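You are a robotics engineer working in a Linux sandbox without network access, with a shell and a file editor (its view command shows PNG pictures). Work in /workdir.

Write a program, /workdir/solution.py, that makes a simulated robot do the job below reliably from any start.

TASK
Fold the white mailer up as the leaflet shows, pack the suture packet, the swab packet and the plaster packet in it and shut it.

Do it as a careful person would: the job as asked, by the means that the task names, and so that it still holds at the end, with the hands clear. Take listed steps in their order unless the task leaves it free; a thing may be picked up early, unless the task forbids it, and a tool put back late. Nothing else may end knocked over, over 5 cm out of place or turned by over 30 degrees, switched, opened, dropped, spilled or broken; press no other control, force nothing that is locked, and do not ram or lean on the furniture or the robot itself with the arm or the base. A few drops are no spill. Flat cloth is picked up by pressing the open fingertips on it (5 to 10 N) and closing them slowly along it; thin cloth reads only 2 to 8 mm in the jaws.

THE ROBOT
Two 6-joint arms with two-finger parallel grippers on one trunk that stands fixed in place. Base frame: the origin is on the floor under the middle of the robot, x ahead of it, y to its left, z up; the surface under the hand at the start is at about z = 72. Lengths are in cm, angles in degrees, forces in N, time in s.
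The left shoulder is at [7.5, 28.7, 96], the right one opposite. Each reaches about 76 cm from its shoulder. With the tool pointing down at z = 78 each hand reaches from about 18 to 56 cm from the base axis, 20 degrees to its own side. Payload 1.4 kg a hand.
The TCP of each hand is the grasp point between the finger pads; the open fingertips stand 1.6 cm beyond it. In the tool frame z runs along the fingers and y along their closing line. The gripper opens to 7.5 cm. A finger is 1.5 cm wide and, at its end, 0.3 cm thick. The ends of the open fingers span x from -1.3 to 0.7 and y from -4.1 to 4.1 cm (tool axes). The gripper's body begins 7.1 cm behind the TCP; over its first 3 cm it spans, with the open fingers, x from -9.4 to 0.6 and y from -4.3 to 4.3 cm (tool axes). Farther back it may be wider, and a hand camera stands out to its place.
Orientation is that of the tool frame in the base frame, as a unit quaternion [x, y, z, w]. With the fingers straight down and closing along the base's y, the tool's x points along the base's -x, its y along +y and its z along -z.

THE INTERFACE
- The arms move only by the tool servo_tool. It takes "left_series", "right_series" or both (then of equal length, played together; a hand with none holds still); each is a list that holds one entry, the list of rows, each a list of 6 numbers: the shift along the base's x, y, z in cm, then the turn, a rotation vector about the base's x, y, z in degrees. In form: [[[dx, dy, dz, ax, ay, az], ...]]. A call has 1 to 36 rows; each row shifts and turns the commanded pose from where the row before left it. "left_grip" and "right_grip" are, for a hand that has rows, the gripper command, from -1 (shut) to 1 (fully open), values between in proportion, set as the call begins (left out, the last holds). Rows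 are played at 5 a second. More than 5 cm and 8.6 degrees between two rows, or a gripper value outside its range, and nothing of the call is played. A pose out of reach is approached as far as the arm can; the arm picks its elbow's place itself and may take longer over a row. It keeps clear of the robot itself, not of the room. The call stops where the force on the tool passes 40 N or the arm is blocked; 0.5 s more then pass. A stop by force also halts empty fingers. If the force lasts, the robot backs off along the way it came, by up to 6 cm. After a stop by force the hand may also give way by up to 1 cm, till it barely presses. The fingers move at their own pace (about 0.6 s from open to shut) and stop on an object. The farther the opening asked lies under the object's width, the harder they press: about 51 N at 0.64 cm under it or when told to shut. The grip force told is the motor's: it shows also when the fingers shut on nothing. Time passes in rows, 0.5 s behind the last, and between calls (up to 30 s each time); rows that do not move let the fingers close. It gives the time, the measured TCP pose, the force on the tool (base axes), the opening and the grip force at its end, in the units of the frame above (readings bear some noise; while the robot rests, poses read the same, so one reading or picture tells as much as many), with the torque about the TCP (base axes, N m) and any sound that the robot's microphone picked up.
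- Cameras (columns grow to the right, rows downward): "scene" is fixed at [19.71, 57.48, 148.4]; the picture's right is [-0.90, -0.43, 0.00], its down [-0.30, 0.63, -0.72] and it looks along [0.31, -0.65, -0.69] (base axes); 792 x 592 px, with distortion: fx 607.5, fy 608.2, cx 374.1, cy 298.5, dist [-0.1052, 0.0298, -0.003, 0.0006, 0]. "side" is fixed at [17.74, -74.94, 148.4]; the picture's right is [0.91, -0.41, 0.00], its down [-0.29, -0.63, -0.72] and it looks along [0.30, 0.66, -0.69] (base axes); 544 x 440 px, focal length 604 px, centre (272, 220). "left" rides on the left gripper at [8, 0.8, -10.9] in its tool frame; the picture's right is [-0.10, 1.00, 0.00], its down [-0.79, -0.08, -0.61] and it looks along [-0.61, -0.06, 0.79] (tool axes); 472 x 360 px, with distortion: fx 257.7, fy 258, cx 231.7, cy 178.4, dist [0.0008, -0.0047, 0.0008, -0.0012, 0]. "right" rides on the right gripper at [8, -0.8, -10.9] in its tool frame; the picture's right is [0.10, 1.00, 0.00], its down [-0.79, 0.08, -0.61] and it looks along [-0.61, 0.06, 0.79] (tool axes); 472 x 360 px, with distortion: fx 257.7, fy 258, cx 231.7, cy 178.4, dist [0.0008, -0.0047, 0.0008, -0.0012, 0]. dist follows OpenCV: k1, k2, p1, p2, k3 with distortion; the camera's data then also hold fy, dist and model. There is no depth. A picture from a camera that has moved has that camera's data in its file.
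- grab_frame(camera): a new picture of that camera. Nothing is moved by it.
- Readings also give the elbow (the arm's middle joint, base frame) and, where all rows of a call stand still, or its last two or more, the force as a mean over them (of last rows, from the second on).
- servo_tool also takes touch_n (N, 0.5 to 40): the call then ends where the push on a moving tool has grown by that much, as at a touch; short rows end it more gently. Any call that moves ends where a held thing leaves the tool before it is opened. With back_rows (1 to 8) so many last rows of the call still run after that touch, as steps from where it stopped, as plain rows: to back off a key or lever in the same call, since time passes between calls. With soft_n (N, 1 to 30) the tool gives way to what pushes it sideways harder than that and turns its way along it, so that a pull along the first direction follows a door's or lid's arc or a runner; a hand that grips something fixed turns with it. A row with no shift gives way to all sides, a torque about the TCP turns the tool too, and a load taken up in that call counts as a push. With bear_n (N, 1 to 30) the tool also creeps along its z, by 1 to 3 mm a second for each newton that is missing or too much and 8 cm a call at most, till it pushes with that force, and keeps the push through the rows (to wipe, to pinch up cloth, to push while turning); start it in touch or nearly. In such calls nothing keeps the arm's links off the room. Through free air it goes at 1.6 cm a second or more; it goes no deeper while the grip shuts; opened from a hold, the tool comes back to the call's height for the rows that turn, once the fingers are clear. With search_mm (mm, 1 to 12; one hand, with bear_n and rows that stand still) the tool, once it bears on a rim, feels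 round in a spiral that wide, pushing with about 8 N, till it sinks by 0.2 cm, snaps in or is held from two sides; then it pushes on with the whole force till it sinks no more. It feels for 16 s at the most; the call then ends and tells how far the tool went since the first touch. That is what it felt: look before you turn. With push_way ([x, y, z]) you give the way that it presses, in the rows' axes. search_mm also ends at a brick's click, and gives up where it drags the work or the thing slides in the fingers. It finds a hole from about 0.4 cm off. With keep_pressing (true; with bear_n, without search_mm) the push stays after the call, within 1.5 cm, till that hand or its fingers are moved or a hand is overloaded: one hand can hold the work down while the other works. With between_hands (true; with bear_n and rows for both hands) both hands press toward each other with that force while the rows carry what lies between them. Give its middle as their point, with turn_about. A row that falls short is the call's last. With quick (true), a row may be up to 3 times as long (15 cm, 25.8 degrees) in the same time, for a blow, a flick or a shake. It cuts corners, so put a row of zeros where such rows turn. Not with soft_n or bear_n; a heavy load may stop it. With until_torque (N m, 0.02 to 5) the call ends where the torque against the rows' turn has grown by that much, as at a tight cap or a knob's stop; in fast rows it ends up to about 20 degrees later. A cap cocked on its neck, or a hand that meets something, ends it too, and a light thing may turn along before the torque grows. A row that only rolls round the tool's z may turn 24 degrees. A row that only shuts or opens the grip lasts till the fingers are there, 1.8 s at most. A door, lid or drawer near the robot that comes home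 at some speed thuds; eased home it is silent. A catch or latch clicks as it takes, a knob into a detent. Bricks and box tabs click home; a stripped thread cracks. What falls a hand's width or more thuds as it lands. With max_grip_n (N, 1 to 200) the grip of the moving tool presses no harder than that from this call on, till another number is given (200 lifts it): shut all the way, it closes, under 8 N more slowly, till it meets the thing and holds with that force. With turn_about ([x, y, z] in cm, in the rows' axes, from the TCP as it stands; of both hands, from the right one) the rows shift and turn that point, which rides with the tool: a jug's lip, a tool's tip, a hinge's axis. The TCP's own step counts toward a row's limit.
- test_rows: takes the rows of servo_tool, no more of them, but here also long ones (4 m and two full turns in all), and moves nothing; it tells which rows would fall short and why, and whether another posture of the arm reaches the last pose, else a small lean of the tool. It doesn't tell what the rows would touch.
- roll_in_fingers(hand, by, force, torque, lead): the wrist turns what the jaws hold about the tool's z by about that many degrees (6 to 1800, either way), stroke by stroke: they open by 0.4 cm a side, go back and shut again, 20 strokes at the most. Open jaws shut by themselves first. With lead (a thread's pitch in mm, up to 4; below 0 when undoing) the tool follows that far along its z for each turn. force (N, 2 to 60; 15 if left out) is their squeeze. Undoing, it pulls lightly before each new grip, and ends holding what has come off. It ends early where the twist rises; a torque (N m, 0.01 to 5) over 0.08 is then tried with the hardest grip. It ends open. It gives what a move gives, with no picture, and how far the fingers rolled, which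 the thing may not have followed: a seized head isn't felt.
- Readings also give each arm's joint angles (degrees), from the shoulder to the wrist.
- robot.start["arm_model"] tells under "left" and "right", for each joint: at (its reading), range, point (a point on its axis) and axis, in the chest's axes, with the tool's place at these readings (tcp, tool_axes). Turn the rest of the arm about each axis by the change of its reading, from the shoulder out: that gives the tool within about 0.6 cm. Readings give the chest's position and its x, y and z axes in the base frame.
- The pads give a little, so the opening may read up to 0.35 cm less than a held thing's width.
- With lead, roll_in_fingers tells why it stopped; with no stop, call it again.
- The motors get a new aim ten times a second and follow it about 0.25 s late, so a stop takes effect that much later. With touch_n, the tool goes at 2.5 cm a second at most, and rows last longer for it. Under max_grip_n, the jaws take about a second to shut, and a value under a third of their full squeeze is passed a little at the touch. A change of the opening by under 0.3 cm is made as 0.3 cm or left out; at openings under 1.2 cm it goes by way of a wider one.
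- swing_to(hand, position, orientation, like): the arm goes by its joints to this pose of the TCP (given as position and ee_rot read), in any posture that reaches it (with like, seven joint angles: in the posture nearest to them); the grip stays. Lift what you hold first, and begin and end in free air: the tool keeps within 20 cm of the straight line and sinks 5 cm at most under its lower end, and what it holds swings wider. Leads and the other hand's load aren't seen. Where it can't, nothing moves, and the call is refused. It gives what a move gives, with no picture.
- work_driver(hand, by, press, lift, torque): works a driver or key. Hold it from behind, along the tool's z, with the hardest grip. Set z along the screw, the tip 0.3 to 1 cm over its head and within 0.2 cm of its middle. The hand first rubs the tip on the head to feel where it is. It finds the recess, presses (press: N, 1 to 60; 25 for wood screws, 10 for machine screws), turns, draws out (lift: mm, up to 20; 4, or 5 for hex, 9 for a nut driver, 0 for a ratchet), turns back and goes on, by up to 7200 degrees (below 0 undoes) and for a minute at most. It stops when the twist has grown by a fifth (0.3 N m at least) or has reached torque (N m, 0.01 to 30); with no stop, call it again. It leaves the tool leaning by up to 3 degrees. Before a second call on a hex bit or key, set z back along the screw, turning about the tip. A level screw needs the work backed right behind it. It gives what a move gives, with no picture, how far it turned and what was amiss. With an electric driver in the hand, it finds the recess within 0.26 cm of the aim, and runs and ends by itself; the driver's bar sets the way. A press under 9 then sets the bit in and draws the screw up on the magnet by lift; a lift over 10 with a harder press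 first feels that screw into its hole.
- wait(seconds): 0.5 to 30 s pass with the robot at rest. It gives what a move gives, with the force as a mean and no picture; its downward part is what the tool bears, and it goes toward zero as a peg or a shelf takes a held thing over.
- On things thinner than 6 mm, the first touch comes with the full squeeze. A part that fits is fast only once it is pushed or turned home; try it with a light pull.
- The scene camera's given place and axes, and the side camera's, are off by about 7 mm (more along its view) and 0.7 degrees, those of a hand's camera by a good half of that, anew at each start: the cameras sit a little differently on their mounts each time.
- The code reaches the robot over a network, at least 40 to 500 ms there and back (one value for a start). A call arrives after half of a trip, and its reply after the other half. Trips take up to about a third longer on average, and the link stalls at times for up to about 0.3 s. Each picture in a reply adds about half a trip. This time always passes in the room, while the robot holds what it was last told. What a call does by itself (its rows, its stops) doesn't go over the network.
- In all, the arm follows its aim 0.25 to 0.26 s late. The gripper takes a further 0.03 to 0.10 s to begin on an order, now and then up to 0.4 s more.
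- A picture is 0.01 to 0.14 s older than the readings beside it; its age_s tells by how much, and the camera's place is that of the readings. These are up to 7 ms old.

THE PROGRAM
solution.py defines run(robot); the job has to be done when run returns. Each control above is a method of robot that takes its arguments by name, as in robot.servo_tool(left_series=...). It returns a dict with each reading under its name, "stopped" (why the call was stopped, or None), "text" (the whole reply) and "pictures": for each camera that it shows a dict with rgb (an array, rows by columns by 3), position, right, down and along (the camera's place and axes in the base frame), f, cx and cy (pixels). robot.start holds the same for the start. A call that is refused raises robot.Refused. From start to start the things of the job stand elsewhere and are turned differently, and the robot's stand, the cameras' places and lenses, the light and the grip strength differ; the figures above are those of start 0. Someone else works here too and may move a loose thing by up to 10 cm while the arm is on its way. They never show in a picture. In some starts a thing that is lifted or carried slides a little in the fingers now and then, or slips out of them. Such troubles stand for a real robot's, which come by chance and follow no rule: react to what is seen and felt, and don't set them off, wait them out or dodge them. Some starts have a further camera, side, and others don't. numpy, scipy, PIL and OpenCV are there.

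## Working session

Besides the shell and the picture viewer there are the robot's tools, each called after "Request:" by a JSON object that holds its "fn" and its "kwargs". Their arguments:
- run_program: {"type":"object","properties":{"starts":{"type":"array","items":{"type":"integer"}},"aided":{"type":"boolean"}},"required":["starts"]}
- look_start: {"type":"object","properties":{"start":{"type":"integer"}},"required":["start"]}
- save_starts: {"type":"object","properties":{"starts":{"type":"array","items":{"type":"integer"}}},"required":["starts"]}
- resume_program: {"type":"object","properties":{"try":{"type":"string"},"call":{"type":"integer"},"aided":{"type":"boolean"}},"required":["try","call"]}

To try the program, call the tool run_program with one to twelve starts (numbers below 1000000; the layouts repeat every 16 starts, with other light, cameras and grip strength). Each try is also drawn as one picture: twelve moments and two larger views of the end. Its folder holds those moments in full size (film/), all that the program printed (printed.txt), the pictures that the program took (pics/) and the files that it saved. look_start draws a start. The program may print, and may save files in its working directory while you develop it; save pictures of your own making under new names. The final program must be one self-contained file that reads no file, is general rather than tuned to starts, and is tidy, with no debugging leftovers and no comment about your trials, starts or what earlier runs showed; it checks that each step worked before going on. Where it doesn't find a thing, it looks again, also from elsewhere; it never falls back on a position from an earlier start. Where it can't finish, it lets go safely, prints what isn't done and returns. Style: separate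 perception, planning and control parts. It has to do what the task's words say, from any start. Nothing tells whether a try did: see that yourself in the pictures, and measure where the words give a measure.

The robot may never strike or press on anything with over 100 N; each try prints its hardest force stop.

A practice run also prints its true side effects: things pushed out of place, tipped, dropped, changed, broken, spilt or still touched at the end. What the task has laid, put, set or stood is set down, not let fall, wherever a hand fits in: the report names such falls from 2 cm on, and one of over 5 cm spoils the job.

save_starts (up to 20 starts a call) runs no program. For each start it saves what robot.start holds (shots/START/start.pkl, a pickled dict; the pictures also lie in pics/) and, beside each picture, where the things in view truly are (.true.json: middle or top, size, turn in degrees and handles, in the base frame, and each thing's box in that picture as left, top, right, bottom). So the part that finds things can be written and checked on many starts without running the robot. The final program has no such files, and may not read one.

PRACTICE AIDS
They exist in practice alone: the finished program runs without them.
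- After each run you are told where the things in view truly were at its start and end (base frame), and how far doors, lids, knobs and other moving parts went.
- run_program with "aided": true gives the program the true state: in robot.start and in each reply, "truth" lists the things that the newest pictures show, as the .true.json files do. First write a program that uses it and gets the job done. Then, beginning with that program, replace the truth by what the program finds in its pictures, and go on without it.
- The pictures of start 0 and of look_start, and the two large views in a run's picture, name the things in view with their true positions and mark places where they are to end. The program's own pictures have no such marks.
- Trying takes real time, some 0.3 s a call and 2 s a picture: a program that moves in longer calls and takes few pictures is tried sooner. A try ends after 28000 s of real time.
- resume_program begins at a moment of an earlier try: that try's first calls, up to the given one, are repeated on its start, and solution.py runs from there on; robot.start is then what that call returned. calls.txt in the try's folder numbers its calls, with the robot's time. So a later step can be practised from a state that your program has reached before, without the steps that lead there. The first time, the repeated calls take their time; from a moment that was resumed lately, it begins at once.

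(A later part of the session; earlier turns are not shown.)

```bash
cd /workdir && ls && ls runs | tail -20 && wc -l src/*.py
```

```text
build.py
dev
pics
runs
shots
solution.py
src
start0
tmp
tools_mosaic.py
045_start3
046_start3
047_start3
048_start3
049_start1
049_start11
049_start14
049_start4
050_start16
050_start17
050_start18
050_start20
050_start21
050_start22
050_start24
050_start25
050_start27
050_start28
050_start29
050_start30
    73 src/00_head.py
   135 src/10_model.py
   153 src/20_arm.py
   263 src/30_see.py
   143 src/33_track.py
   115 src/35_table.py
   292 src/40_plan.py
   178 src/50_ctl.py
   378 src/60_moves.py
   330 src/70_job.py
  2060 total
```

```bash
cd /workdir && cat src/00_head.py src/10_model.py src/20_arm.py src/50_ctl.py
```

```text
"""Folds the white mailer up, packs the three packets in it and shuts it.

Lengths are in cm, angles in degrees, forces in N. The mailer's own frame has its origin on the
table under the middle of its floor, u toward the lid, v to the left of that and z up.
"""
import re
from contextlib import contextmanager, suppress
from dataclasses import dataclass, field, replace
from functools import partial
from itertools import product, takewhile

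import cv2
import numpy as np
from scipy.ndimage import map_coordinates
from scipy.optimize import least_squares
from scipy.spatial.transform import Rotation

TABLE_Z = 72.0
SIDES = LEFT, RIGHT = 1, -1
SIDE_NAME = {LEFT: "left", RIGHT: "right"}


class Trouble(Exception):
    """A step did not go as planned."""


class GiveUp(Exception):
    """A step has failed too often."""


# ======================================================================================
# Geometry
# ======================================================================================

def unit(vector):
    vector = np.asarray(vector, float)
    return vector / np.linalg.norm(vector, axis=-1, keepdims=True)


def cross_matrix(a):
    return np.array([[0, -a[2], a[1]], [a[2], 0, -a[0]], [-a[1], a[0], 0]])


def rotation(rotvec):
    """Matrix of a rotation vector in degrees."""
    return cv2.Rodrigues(np.radians(np.asarray(rotvec, float)))[0]


def rotvec_of(matrix):
    return np.degrees(Rotation.from_matrix(matrix).as_rotvec())


def about_z(angle):
    return rotation([0, 0, angle])


def cosd(angle):
    return np.cos(np.radians(angle))


def sind(angle):
    return np.sin(np.radians(angle))


def wrapped(angle, period=360):
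    return (angle + period / 2) % period - period / 2


def steps(first, last, most):
    """Evenly spaced values from first to last, no more than `most` apart."""
    return np.linspace(first, last, int(np.ceil(abs(last - first) / most)) + 1)


# ======================================================================================
# The mailer: panels joined by creases
# ======================================================================================

CARD = 0.3
HALF_DEPTH, HALF_WIDTH, HEIGHT = 5.4, 9.32, 6.32
LID_DEPTH = 10.48


@dataclass
class Panel:
    parent: str
    crease: tuple       # a point (u, v) of the crease that joins it to its parent, on the flat blank
    axis: tuple         # direction (u, v) about which it folds up
    outline: list       # convex outline on the flat blank


def rectangle(u0, u1, v0, v1):
    return [(u0, v0), (u1, v0), (u1, v1), (u0, v1)]


def part(side, name):
    return f"{SIDE_NAME[side]} {name}"


def make_panels():
    tuck = [(22.2, 7.9), (25.9, 7.85), (26.9, 7.55), (27.6, 6.85), (27.9, 5.85)]
    ear = [(5.85, 9.0), (5.85, 13.7), (6.2, 14.1), (9.95, 14.1), (11.35, 11.7), (11.4, 9.0)]
    wing = [(11.9, 8.25), (12.6, 10.3), (14.2, 12.3), (16.4, 13.75), (19.6, 13.75), (21.45, 8.25)]
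    panels = {
        "floor": Panel("", (0, 0), (0, 0), rectangle(-5.4, 5.4, -9.32, 9.32)),
        "front wall": Panel("floor", (-5.4, 0), (0, 1), rectangle(-11.7, -5.4, -9.1, 9.1)),
        "back wall": Panel("floor", (5.4, 0), (0, -1), rectangle(5.4, 11.72, -9.1, 9.1)),
        "lid": Panel("back wall", (11.72, 0), (0, -1), rectangle(11.72, 22.2, -8.35, 8.35)),
        "tuck flap": Panel("lid", (22.2, 0), (0, -1), [(u, -v) for u, v in tuck] + tuck[::-1]),
    }
    for side in (LEFT, RIGHT):
        for name, parent, crease, outline in (
                ("front ear", "front wall", 9.0, [(-u, v) for u, v in ear]),
                ("back ear", "back wall", 9.0, ear),
                ("outer wall", "floor", 9.32, rectangle(-5.52, 5.52, 9.32, 15.64)),
                ("wall top", part(side, "outer wall"), 15.64, rectangle(-5.15, 5.15, 15.64, 16.3)),
                ("inner wall", part(side, "wall top"), 16.3,
                 [(-5.15, 16.3), (5.15, 16.3), (4.85, 22.5), (-4.85, 22.5)]),
                ("lid wing", "lid", 8.25, wing)):
            panels[part(side, name)] = Panel(parent, (0, side * crease), (side, 0),
                                             [(u, side * v) for u, v in outline])
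    for panel in panels.values():
        outline = np.array(panel.outline, float)
        turns_left = cv2.contourArea(np.float32(outline), oriented=True) > 0
        panel.outline = outline if turns_left else outline[::-1]
    return panels


PANELS = make_panels()
CREASES = [name for name in PANELS if name != "floor"]


@dataclass
class Mailer:
    """Where the mailer lies and how far each crease is folded."""
    x: float
    y: float
    yaw: float
    folds: dict = field(default_factory=lambda: dict.fromkeys(CREASES, 0.0))

    @property
    def origin(self):
        return np.array([self.x, self.y, TABLE_Z])

    @property
    def pose(self):
        return np.array([self.x, self.y, self.yaw])

    def moved_to(self, x, y, yaw):
        return replace(self, x=x, y=y, yaw=yaw)

    def bend(self, side):
        """How far a side's inner wall is turned against its outer wall."""
        return self.folds[part(side, "wall top")] + self.folds[part(side, "inner wall")]

    def is_locked(self, side):
        """A side wall that isn't locked springs back much farther than this."""
        return self.folds[part(side, "outer wall")] > 80 and self.bend(side) > 140

    def fixed_folds(self):
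        """The folds that locked side walls hold square."""
        sides = [side for side in SIDES if self.is_locked(side)]
        names = [part(side, name) for side in sides for name in ("front ear", "back ear", "outer wall", "wall top", "inner wall")]
        return dict.fromkeys(names + ["front wall", "back wall"] * bool(sides), 90.0)

    def with_folds(self, folds):
        return replace(self, folds={**self.folds, **folds})

    def panel_frames(self):
        """For each panel, the turn and shift that take it from the flat blank to where it is."""
        frames = {"floor": (about_z(self.yaw), self.origin)}
        for name in CREASES:
            panel = PANELS[name]
            turn = rotation(np.array([*panel.axis, 0]) * self.folds[name])
            pivot = np.array([*panel.crease, CARD / 2])
            parent_turn, parent_shift = frames[panel.parent]
            frames[name] = parent_turn @ turn, parent_turn @ (pivot - turn @ pivot) + parent_shift
        return frames

    def corners(self):
        """The corners of each panel, in the base frame."""
        return [np.c_[PANELS[name].outline, np.zeros(len(PANELS[name].outline))] @ turn.T + shift
                for name, (turn, shift) in self.panel_frames().items()]


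PACKET_HEIGHT = 1.6


@dataclass
class Packet:
    name: str
    length: float
    width: float
    hue: float          # of its carton, in degrees
    x: float = 0.0
    y: float = 0.0
    yaw: float = 0.0    # of its length
    level: float = 0.0  # of its underside, above the table

    def corners(self, margin=0.0):
        half = self.length / 2 + margin, self.width / 2 + margin
        return np.array([(u, v, self.level + z) for z in (0, PACKET_HEIGHT) for u, v in rectangle(
            -half[0], half[0], -half[1], half[1])]) @ about_z(self.yaw).T + [self.x, self.y, TABLE_Z]


PACKETS = (Packet("suture packet", 9.5, 4.8, 54), Packet("swab packet", 7.0, 5.4, 215),
           Packet("plaster packet", 8.5, 4.2, 357))


# ======================================================================================
# The arms: kinematics, and how the true pose differs from the one that is read
# ======================================================================================

JOINTS = [0, 1, 3, 4, 5, 6]                                     # of the seven that are listed
STIFFNESS = np.array([75, 80, 72, 13, 11, 9.0])                 # N m per rad
FRICTION_LAG = np.array([0.35, 1.16, 0.85, 0.77, 0.68, 0.7])    # reading behind the command
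BACKLASH = np.array([0.17, 0.08, 0.03, 0.04, 0.11, 0.09])       # link behind the reading
SAG = np.array([0, 0.02, 0, 0.3, 1.3, 0.4])                     # reading off the command, deg per N m
FLEX = np.array([0, 0.04, -0.03, 0.5, 1.15, 0])                 # link off the reading, deg per N m
# Spread of what calibration finds: joint zeros, camera mount (shift, turn), arm foot (shift, turn).
CALIBRATION_SPREAD = np.repeat([0.8, 2.5, 0.3, 0.35, 1.2, 0.8], 3)
# Sections of a finger, from its end up: z, least and greatest x, and thickness, in the tool frame.
FINGER = ((1.6, -0.85, 0.25, 0.24), (0, -2.2, 0.3, 0.6), (-2.7, -4.5, 0.45, 1.5), (-5.2, -9.2, 0.6, 2.35),
          (-7.1, -9.4, 0.6, 2.35))
HAND_CORNERS = np.array([(x, y, z) for x, y, z in ((9, 1.5, -10), (9.5, 1.5, -13), (-9.4, 6, -6), (0.6, 6, -6))
                         for y in (-y, y)])
BEAM_CORNER = 16, 87    # x and z of its upper front edge


def hand_shapes(opening):
    """Convex pieces of the fingers and the gripper's body, in the tool frame."""
    pieces = [[(x, way * (opening / 2 + y), z) for z, *xs, thickness in pair for x in xs for y in (0, thickness)]
              for way in (1, -1) for pair in zip(FINGER, FINGER[1:])]
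    return np.array([*pieces, [(x, y, z) for x in (-9.4, 0.6) for y in (-4.3, 4.3) for z in (-7.1, -10)]])


class Arm:
    def __init__(self, start, side):
        model = start["arm_model"][SIDE_NAME[side]]
        chest, axes = np.array(start["chest position"]), np.array(start["chest axes"])
        self.home = np.array(model["at"])[JOINTS]
        self.limits = np.array(model["range"])[JOINTS].T
        self.points = np.array(model["point"])[JOINTS] @ axes + chest
        self.axes = unit(np.array(model["axis"])[JOINTS] @ axes)
        self.tcp = np.array(model["tcp"]) @ axes + chest
        self.tool = Rotation.from_matrix((np.array(model["tool_axes"]) @ axes).T).as_matrix()
        self.errors = np.zeros(len(CALIBRATION_SPREAD))

    def chain(self, q):
        """TCP, tool axes, and a point and the direction of each joint's axis."""
        turn, shift, points, axes = np.eye(3), np.zeros(3), [], []
        for point, axis, angle in zip(self.points, self.axes, q - self.home):
            points.append(turn @ point + shift)
            axes.append(turn @ axis)
            turn = turn @ rotation(axis * angle)
            shift = points[-1] - turn @ point
        return turn @ self.tcp + shift, turn @ self.tool, np.array(points), np.array(axes)

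    def pose(self, q):
        return self.chain(q)[:2]

    def solve(self, point, turn, q, at, limits):
        """Joint angles near q that bring the hand's point `at` to a pose; None if it is out of reach.

        Where a joint is at the end of its range, the hand may lean a little off the wanted turn.
        """
        low, high = limits + [[2], [-2]]
        for lever in (15, 1.5):
            for _ in range(25):
                tcp, tool, points, axes = self.chain(q)
                reached, twist = tcp + tool @ at, rotvec_of(turn @ tool.T)
                error = np.r_[point - reached, lever * np.radians(twist)]
                if np.linalg.norm(error) < 0.01:
                    return q
                jacobian = np.vstack([np.cross(axes, reached - points).T, lever * axes.T])
                for _ in range(2):
                    step = np.degrees(jacobian.T @ np.linalg.solve(jacobian @ jacobian.T + 0.3 * np.eye(6), error))
                    jacobian[:, (q <= low) & (step < 0) | (q >= high) & (step > 0)] = 0
                q = np.clip(q + step * min(1, 25 / (np.abs(step).max() + 1e-9)), low, high)
                if np.abs(step).max() < 0.003:
                    break
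        return q if np.linalg.norm(point - reached) < 0.2 and np.linalg.norm(twist) < 12 else None

    def torques(self, q, point, force):
        """What each joint bears when a force acts on the hand at a point."""
        _, _, points, axes = self.chain(q)
        return np.cross(axes, point - points) @ force / 100

    def weight_torques(self, q):
        tcp, tool, points, axes = self.chain(q)
        masses = ((1, 1.0, (points[1] + points[2]) / 2), (2, 1.1, (points[2] + points[3]) / 2),
                  (3, 0.5, 0.8 * points[3] + 0.2 * tcp), (5, 0.8, tcp + tool @ [-3, 0, -12]))
        return sum(np.cross(axes, middle - points)[:, 2] * (np.arange(6) <= link) * -0.0981 * mass
                   for link, mass, middle in masses)

    def joint_errors(self, q, moving):
        return self.errors[:6] + FLEX * self.weight_torques(q) - BACKLASH * moving

    def true_pose(self, q, moving):
        """Where the TCP truly is at these readings; `moving` tells each joint's last direction."""
        tcp, tool = self.pose(q + self.joint_errors(q, moving))
        foot, tilt = self.points[0], rotation(self.errors[15:])
        return foot + self.errors[12:15] + tilt @ (tcp - foot), tilt @ tool

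    def readings_for(self, point, turn, q, at):
        """Readings near q at which the hand's point `at` truly has this pose, backlash aside."""
        foot, tilt = self.points[0], rotation(self.errors[15:])
        errors = self.joint_errors(q, 0)
        found = self.solve(foot + tilt.T @ (point - foot - self.errors[12:15]), tilt.T @ turn, q + errors, at,
                           self.limits + errors)
        return None if found is None else found - errors

    def shortfall(self, goal):
        """By how much the hand has to lean off a waypoint to get there with some reach to spare; inf if it can't."""
        point = goal.point + 1.2 * unit(goal.point - self.points[1])
        q = self.solve(point, goal.turn, self.home, goal.at, self.limits + [[4], [-4]])
        return np.inf if q is None or self.near_trunk(q) else np.linalg.norm(rotvec_of(goal.turn @ self.pose(q)[1].T))

    def reaches(self, *waypoints, slack=1):
        return all(self.shortfall(goal) < slack for goal in waypoints)

    def near_trunk(self, q):
        """How far the hand is too near to the beam that carries the arms."""
        tcp, tool = self.pose(q)
        x, _, z = (tcp + HAND_CORNERS @ tool.T).T
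        return max(np.minimum(BEAM_CORNER[0] - x, BEAM_CORNER[1] - z).max() + 3, 0)

    def clear_of_trunk(self, q):
        tcp, tool = self.pose(q)
        found = self.solve(tcp + [self.near_trunk(q), 0, 0], tool, q, np.zeros(3), self.limits)
        return q if found is None else found

    def true_camera(self, view):
        """Place and axes (rows) of the hand's camera when it took this view."""
        tcp, tool = view.read_pose
        true_tcp, true_tool = self.true_pose(view.joints, view.moving)
        offset = tool.T @ (view.read_position - tcp) + self.errors[6:9]
        return true_tcp + true_tool @ offset, view.read_axes @ tool @ (true_tool @ rotation(self.errors[9:12])).T

    def calibrate(self, sightings):
        """Fits the arm's errors to (view, found camera place, found axes, covariance) of several views."""
        for _ in range(4):
            normal, right = np.diag(CALIBRATION_SPREAD ** -2), -self.errors / CALIBRATION_SPREAD ** 2
            misfits = []
            for view, position, axes, covariance in sightings:
                expected, expected_axes = self.true_camera(view)
                misfit = np.r_[position - expected, rotvec_of(axes.T @ expected_axes)]
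                _, tool, points, joint_axes = self.chain(view.joints)
                by_joints = np.vstack([np.radians(np.cross(joint_axes, expected - points).T), joint_axes.T])
                by_foot = np.eye(6)
                by_foot[:3, 3:] = -np.radians(cross_matrix(expected - points[0]))
                jacobian = np.hstack([by_joints, np.kron(np.eye(2), tool), by_foot])
                weight = np.linalg.inv(covariance + 0.1 ** 2 * by_joints @ by_joints.T + 0.03 ** 2 * np.eye(6))
                misfits.append(np.sqrt(misfit @ weight @ misfit / 6))
                if self.errors.any():
                    weight = weight / (1 + (misfits[-1] / 3) ** 2)
                normal += jacobian.T @ weight @ jacobian
                right += jacobian.T @ weight @ misfit
            self.errors = self.errors + np.linalg.solve(normal, right)
        return np.array(misfits)


# ======================================================================================
# Control
# ======================================================================================

class Hand:
    """Turns waypoints into poses to command, feeding friction, sag and the wanted push forward."""

    def __init__(self, start, side):
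        self.side, self.name = side, SIDE_NAME[side]
        self.arm = Arm(start, side)
        self.read(start)
        self.forget_plan()

    def read(self, reply):
        self.joints = np.array(reply[f"{self.name}_joint angles"])[JOINTS]
        self.read_pose = (np.array(reply[f"{self.name}_position"]),
                          Rotation.from_quat(reply[f"{self.name}_ee_rot"]).as_matrix())
        self.opening = reply[f"{self.name}_opening"]
        self.squeeze = reply[f"{self.name}_grasp_force"]
        self.force = np.array(reply[f"{self.name}_wrist_force"])

    def forget_plan(self):
        """Starts afresh from the readings."""
        self.planned, self.moving, self.push, self.load = self.joints, np.zeros(6), np.zeros(3), np.zeros(6)
        self.command = self.read_pose

    def pose(self):
        return self.arm.true_pose(self.joints - FLEX * self.load, self.moving)

    def point(self, at=TIP):
        tcp, turn = self.pose()
        return tcp + turn @ at

    def command_for(self, q, at=TIP, push=np.zeros(3)):
        self.moving = np.clip(self.moving + 4 * (q - self.planned) / FRICTION_LAG, -1, 1)
        self.planned, self.push = q, push
        tcp, tool = self.arm.pose(q)
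        self.load = self.arm.torques(q, tcp + tool @ at, push)
        aim = (q + (FRICTION_LAG + BACKLASH) * self.moving - SAG * self.arm.weight_torques(q)
               + (np.degrees(1 / STIFFNESS) + FLEX) * self.load)
        return self.arm.pose(np.clip(aim, self.arm.limits[0] + 0.5, self.arm.limits[1] - 0.5))

    def joints_for(self, point, turn, at, *seeds):
        for near in seeds or [self.planned]:
            q = self.arm.readings_for(point, turn, near, at)
            if q is not None:
                return q
        self.forget_plan()
        raise Trouble(f"the {self.name} hand can't reach {np.round(point)}")

    def commands_through(self, waypoints):
        commands = []
        for goal in waypoints:
            tcp, turn = self.arm.true_pose(self.planned, 0)
            point, push = tcp + turn @ goal.at, self.push
            twist = rotvec_of(goal.turn @ turn.T)
            count = int(max(np.linalg.norm(goal.point - point) / goal.pace,
                            np.linalg.norm(twist) / min(7.5, 4 * goal.pace),
                            np.linalg.norm(goal.push - push) / 6)) + 1
            for share in np.arange(1, count + 1) / count:
                q = self.joints_for(point + share * (goal.point - point), rotation(twist * share) @ turn, goal.at)
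                commands.append(self.command_for(q, goal.at, push + share * (goal.push - push)))
        return commands

    def commands_by_joints(self, goal):
        """The way to a waypoint along a straight line in the joints' angles."""
        first, last = self.planned, self.joints_for(goal.point, goal.turn, goal.at, self.planned, self.arm.home)
        count = int((np.abs(last - first) / [4, 4, 5, 6, 6, 8]).max()) + 1
        way = [self.arm.clear_of_trunk(first + share * (last - first)) for share in np.arange(1, count) / count]
        return [self.command_for(q) for q in [*way, last]]

    def step_to(self, command):
        step = np.r_[command[0] - self.command[0], rotvec_of(command[1] @ self.command[1].T)]
        self.command = command
        return step

    def trim(self, gain=0.6):
        """In free air: makes up for the distance between the planned pose and the one read."""
        wanted, wanted_turn = self.arm.pose(self.planned + BACKLASH * self.moving)
        position, turn = self.arm.pose(self.joints)
        self.command = (self.command[0] + gain * (position - wanted),
                        rotation(gain * rotvec_of(turn @ wanted_turn.T)) @ self.command[1])


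class Crew:
    """The two hands and the cameras."""

    def __init__(self, robot):
        self.robot = robot
        self.hands = {side: Hand(robot.start, side) for side in (LEFT, RIGHT)}
        self.fixed_cameras = [name for name in ("scene", "side") if name in robot.start["pictures"]]
        self.fixed_poses = {}       # of these cameras, as measured
        self.clicks = 0

    def take(self, reply):
        """Notes a reply. Tells the row in which a call ended because something slipped from the fingers."""
        for hand in self.hands.values():
            hand.read(reply)
        self.clicks += str(reply.get("heard")).count("click")
        stopped = reply["stopped"] or ""
        slipped = re.search(r"row (\d+).*left the tool", stopped)
        if not slipped and (stopped or any("out of reach" in key for key in reply)):
            for hand in self.hands.values():
                hand.forget_plan()
            raise Trouble(stopped or "a hand fell short of its pose")
        return int(slipped[1]) if slipped else None

    def play(self, commands, openings=None, rest=1, **options):
        """Plays commands ({side: poses}) together, with the grippers set to `openings` ({side: cm})."""
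        openings = openings or {}
        hands = [self.hands[side] for side in {*commands, *openings}]
        own = [commands.get(hand.side) or [hand.command] for hand in hands]
        queue = [[poses[min(index, len(poses) - 1)] for poses in own] for index in range(max(map(len, own)) + rest)]
        for side, opening in openings.items():
            options[f"{SIDE_NAME[side]}_grip"] = float(np.clip(2 * opening / OPEN - 1, -1, 1))
        while queue:
            rows, taken = [], []
            while queue and len(rows) < 30:
                step = np.array([hand.step_to(pose) for hand, pose in zip(hands, queue[0])])
                parts = int((np.linalg.norm(step.reshape(-1, 2, 3), axis=2) / [4.9, 8.5]).max()) + 1
                rows += [step / parts] * parts
                taken += [None] * (parts - 1) + [queue.pop(0)]
            series = {f"{hand.name}_series": [np.array(rows)[:, index].tolist()] for index, hand in enumerate(hands)}
            try:
                reply = self.robot.servo_tool(**series, **options)
            except self.robot.Refused as refusal:
                raise Trouble(str(refusal)) from refusal
            slipped_in = self.take(reply)
            if slipped_in:
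                queue[:0] = filter(None, taken[slipped_in - 1:])
                resting = {side: [hand.command] for side, hand in self.hands.items() if hand not in hands}
                for hand in self.hands.values():    # a stop takes both hands' commands back to where they are
                    hand.command = hand.read_pose
                if resting:
                    self.play(resting, rest=0)

    def follow(self, *waypoints, openings=None, **options):
        """Leads each hand through its own waypoints, both at once."""
        sides = {goal.side for goal in waypoints}
        self.play({side: self.hands[side].commands_through([goal for goal in waypoints if goal.side == side])
                   for side in sides}, openings, **options)

    def approach(self, *waypoints, **options):
        """Follows waypoints through free air and trims what is left over at the last."""
        self.follow(*waypoints, **options)
        for side in {goal.side for goal in waypoints}:
            self.hands[side].trim()

    def swing(self, *waypoints, openings=None):
        """Takes each hand through its waypoints by the joints, in free air."""
        commands = {}
        for goal in waypoints:
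            commands.setdefault(goal.side, []).extend(self.hands[goal.side].commands_by_joints(goal))
        self.play(commands, openings, rest=2)
        for side in commands:
            self.hands[side].trim(0.4)

    def grip(self, side, opening, force=200, rest=4):
        self.play({}, {side: opening}, rest=rest, max_grip_n=force)
        return self.hands[side].opening

    def wait(self, seconds):
        self.take(self.robot.wait(seconds=seconds))

    def look(self, camera):
        """A view from a fixed camera (by name) or from a hand's (by side)."""
        name = SIDE_NAME.get(camera, camera)
        view = View(self.robot.grab_frame(camera=name)["pictures"][name])
        if camera in self.hands:
            hand = self.hands[camera]
            view.read_pose, view.joints, view.moving = hand.read_pose, hand.joints, hand.moving
            view.hide(hand_shapes(hand.opening) @ hand.read_pose[1].T + hand.read_pose[0])
            view.position, view.axes = hand.arm.true_camera(view)
        elif camera in self.fixed_poses:
            view.position, view.axes = self.fixed_poses[camera]
        return view
```

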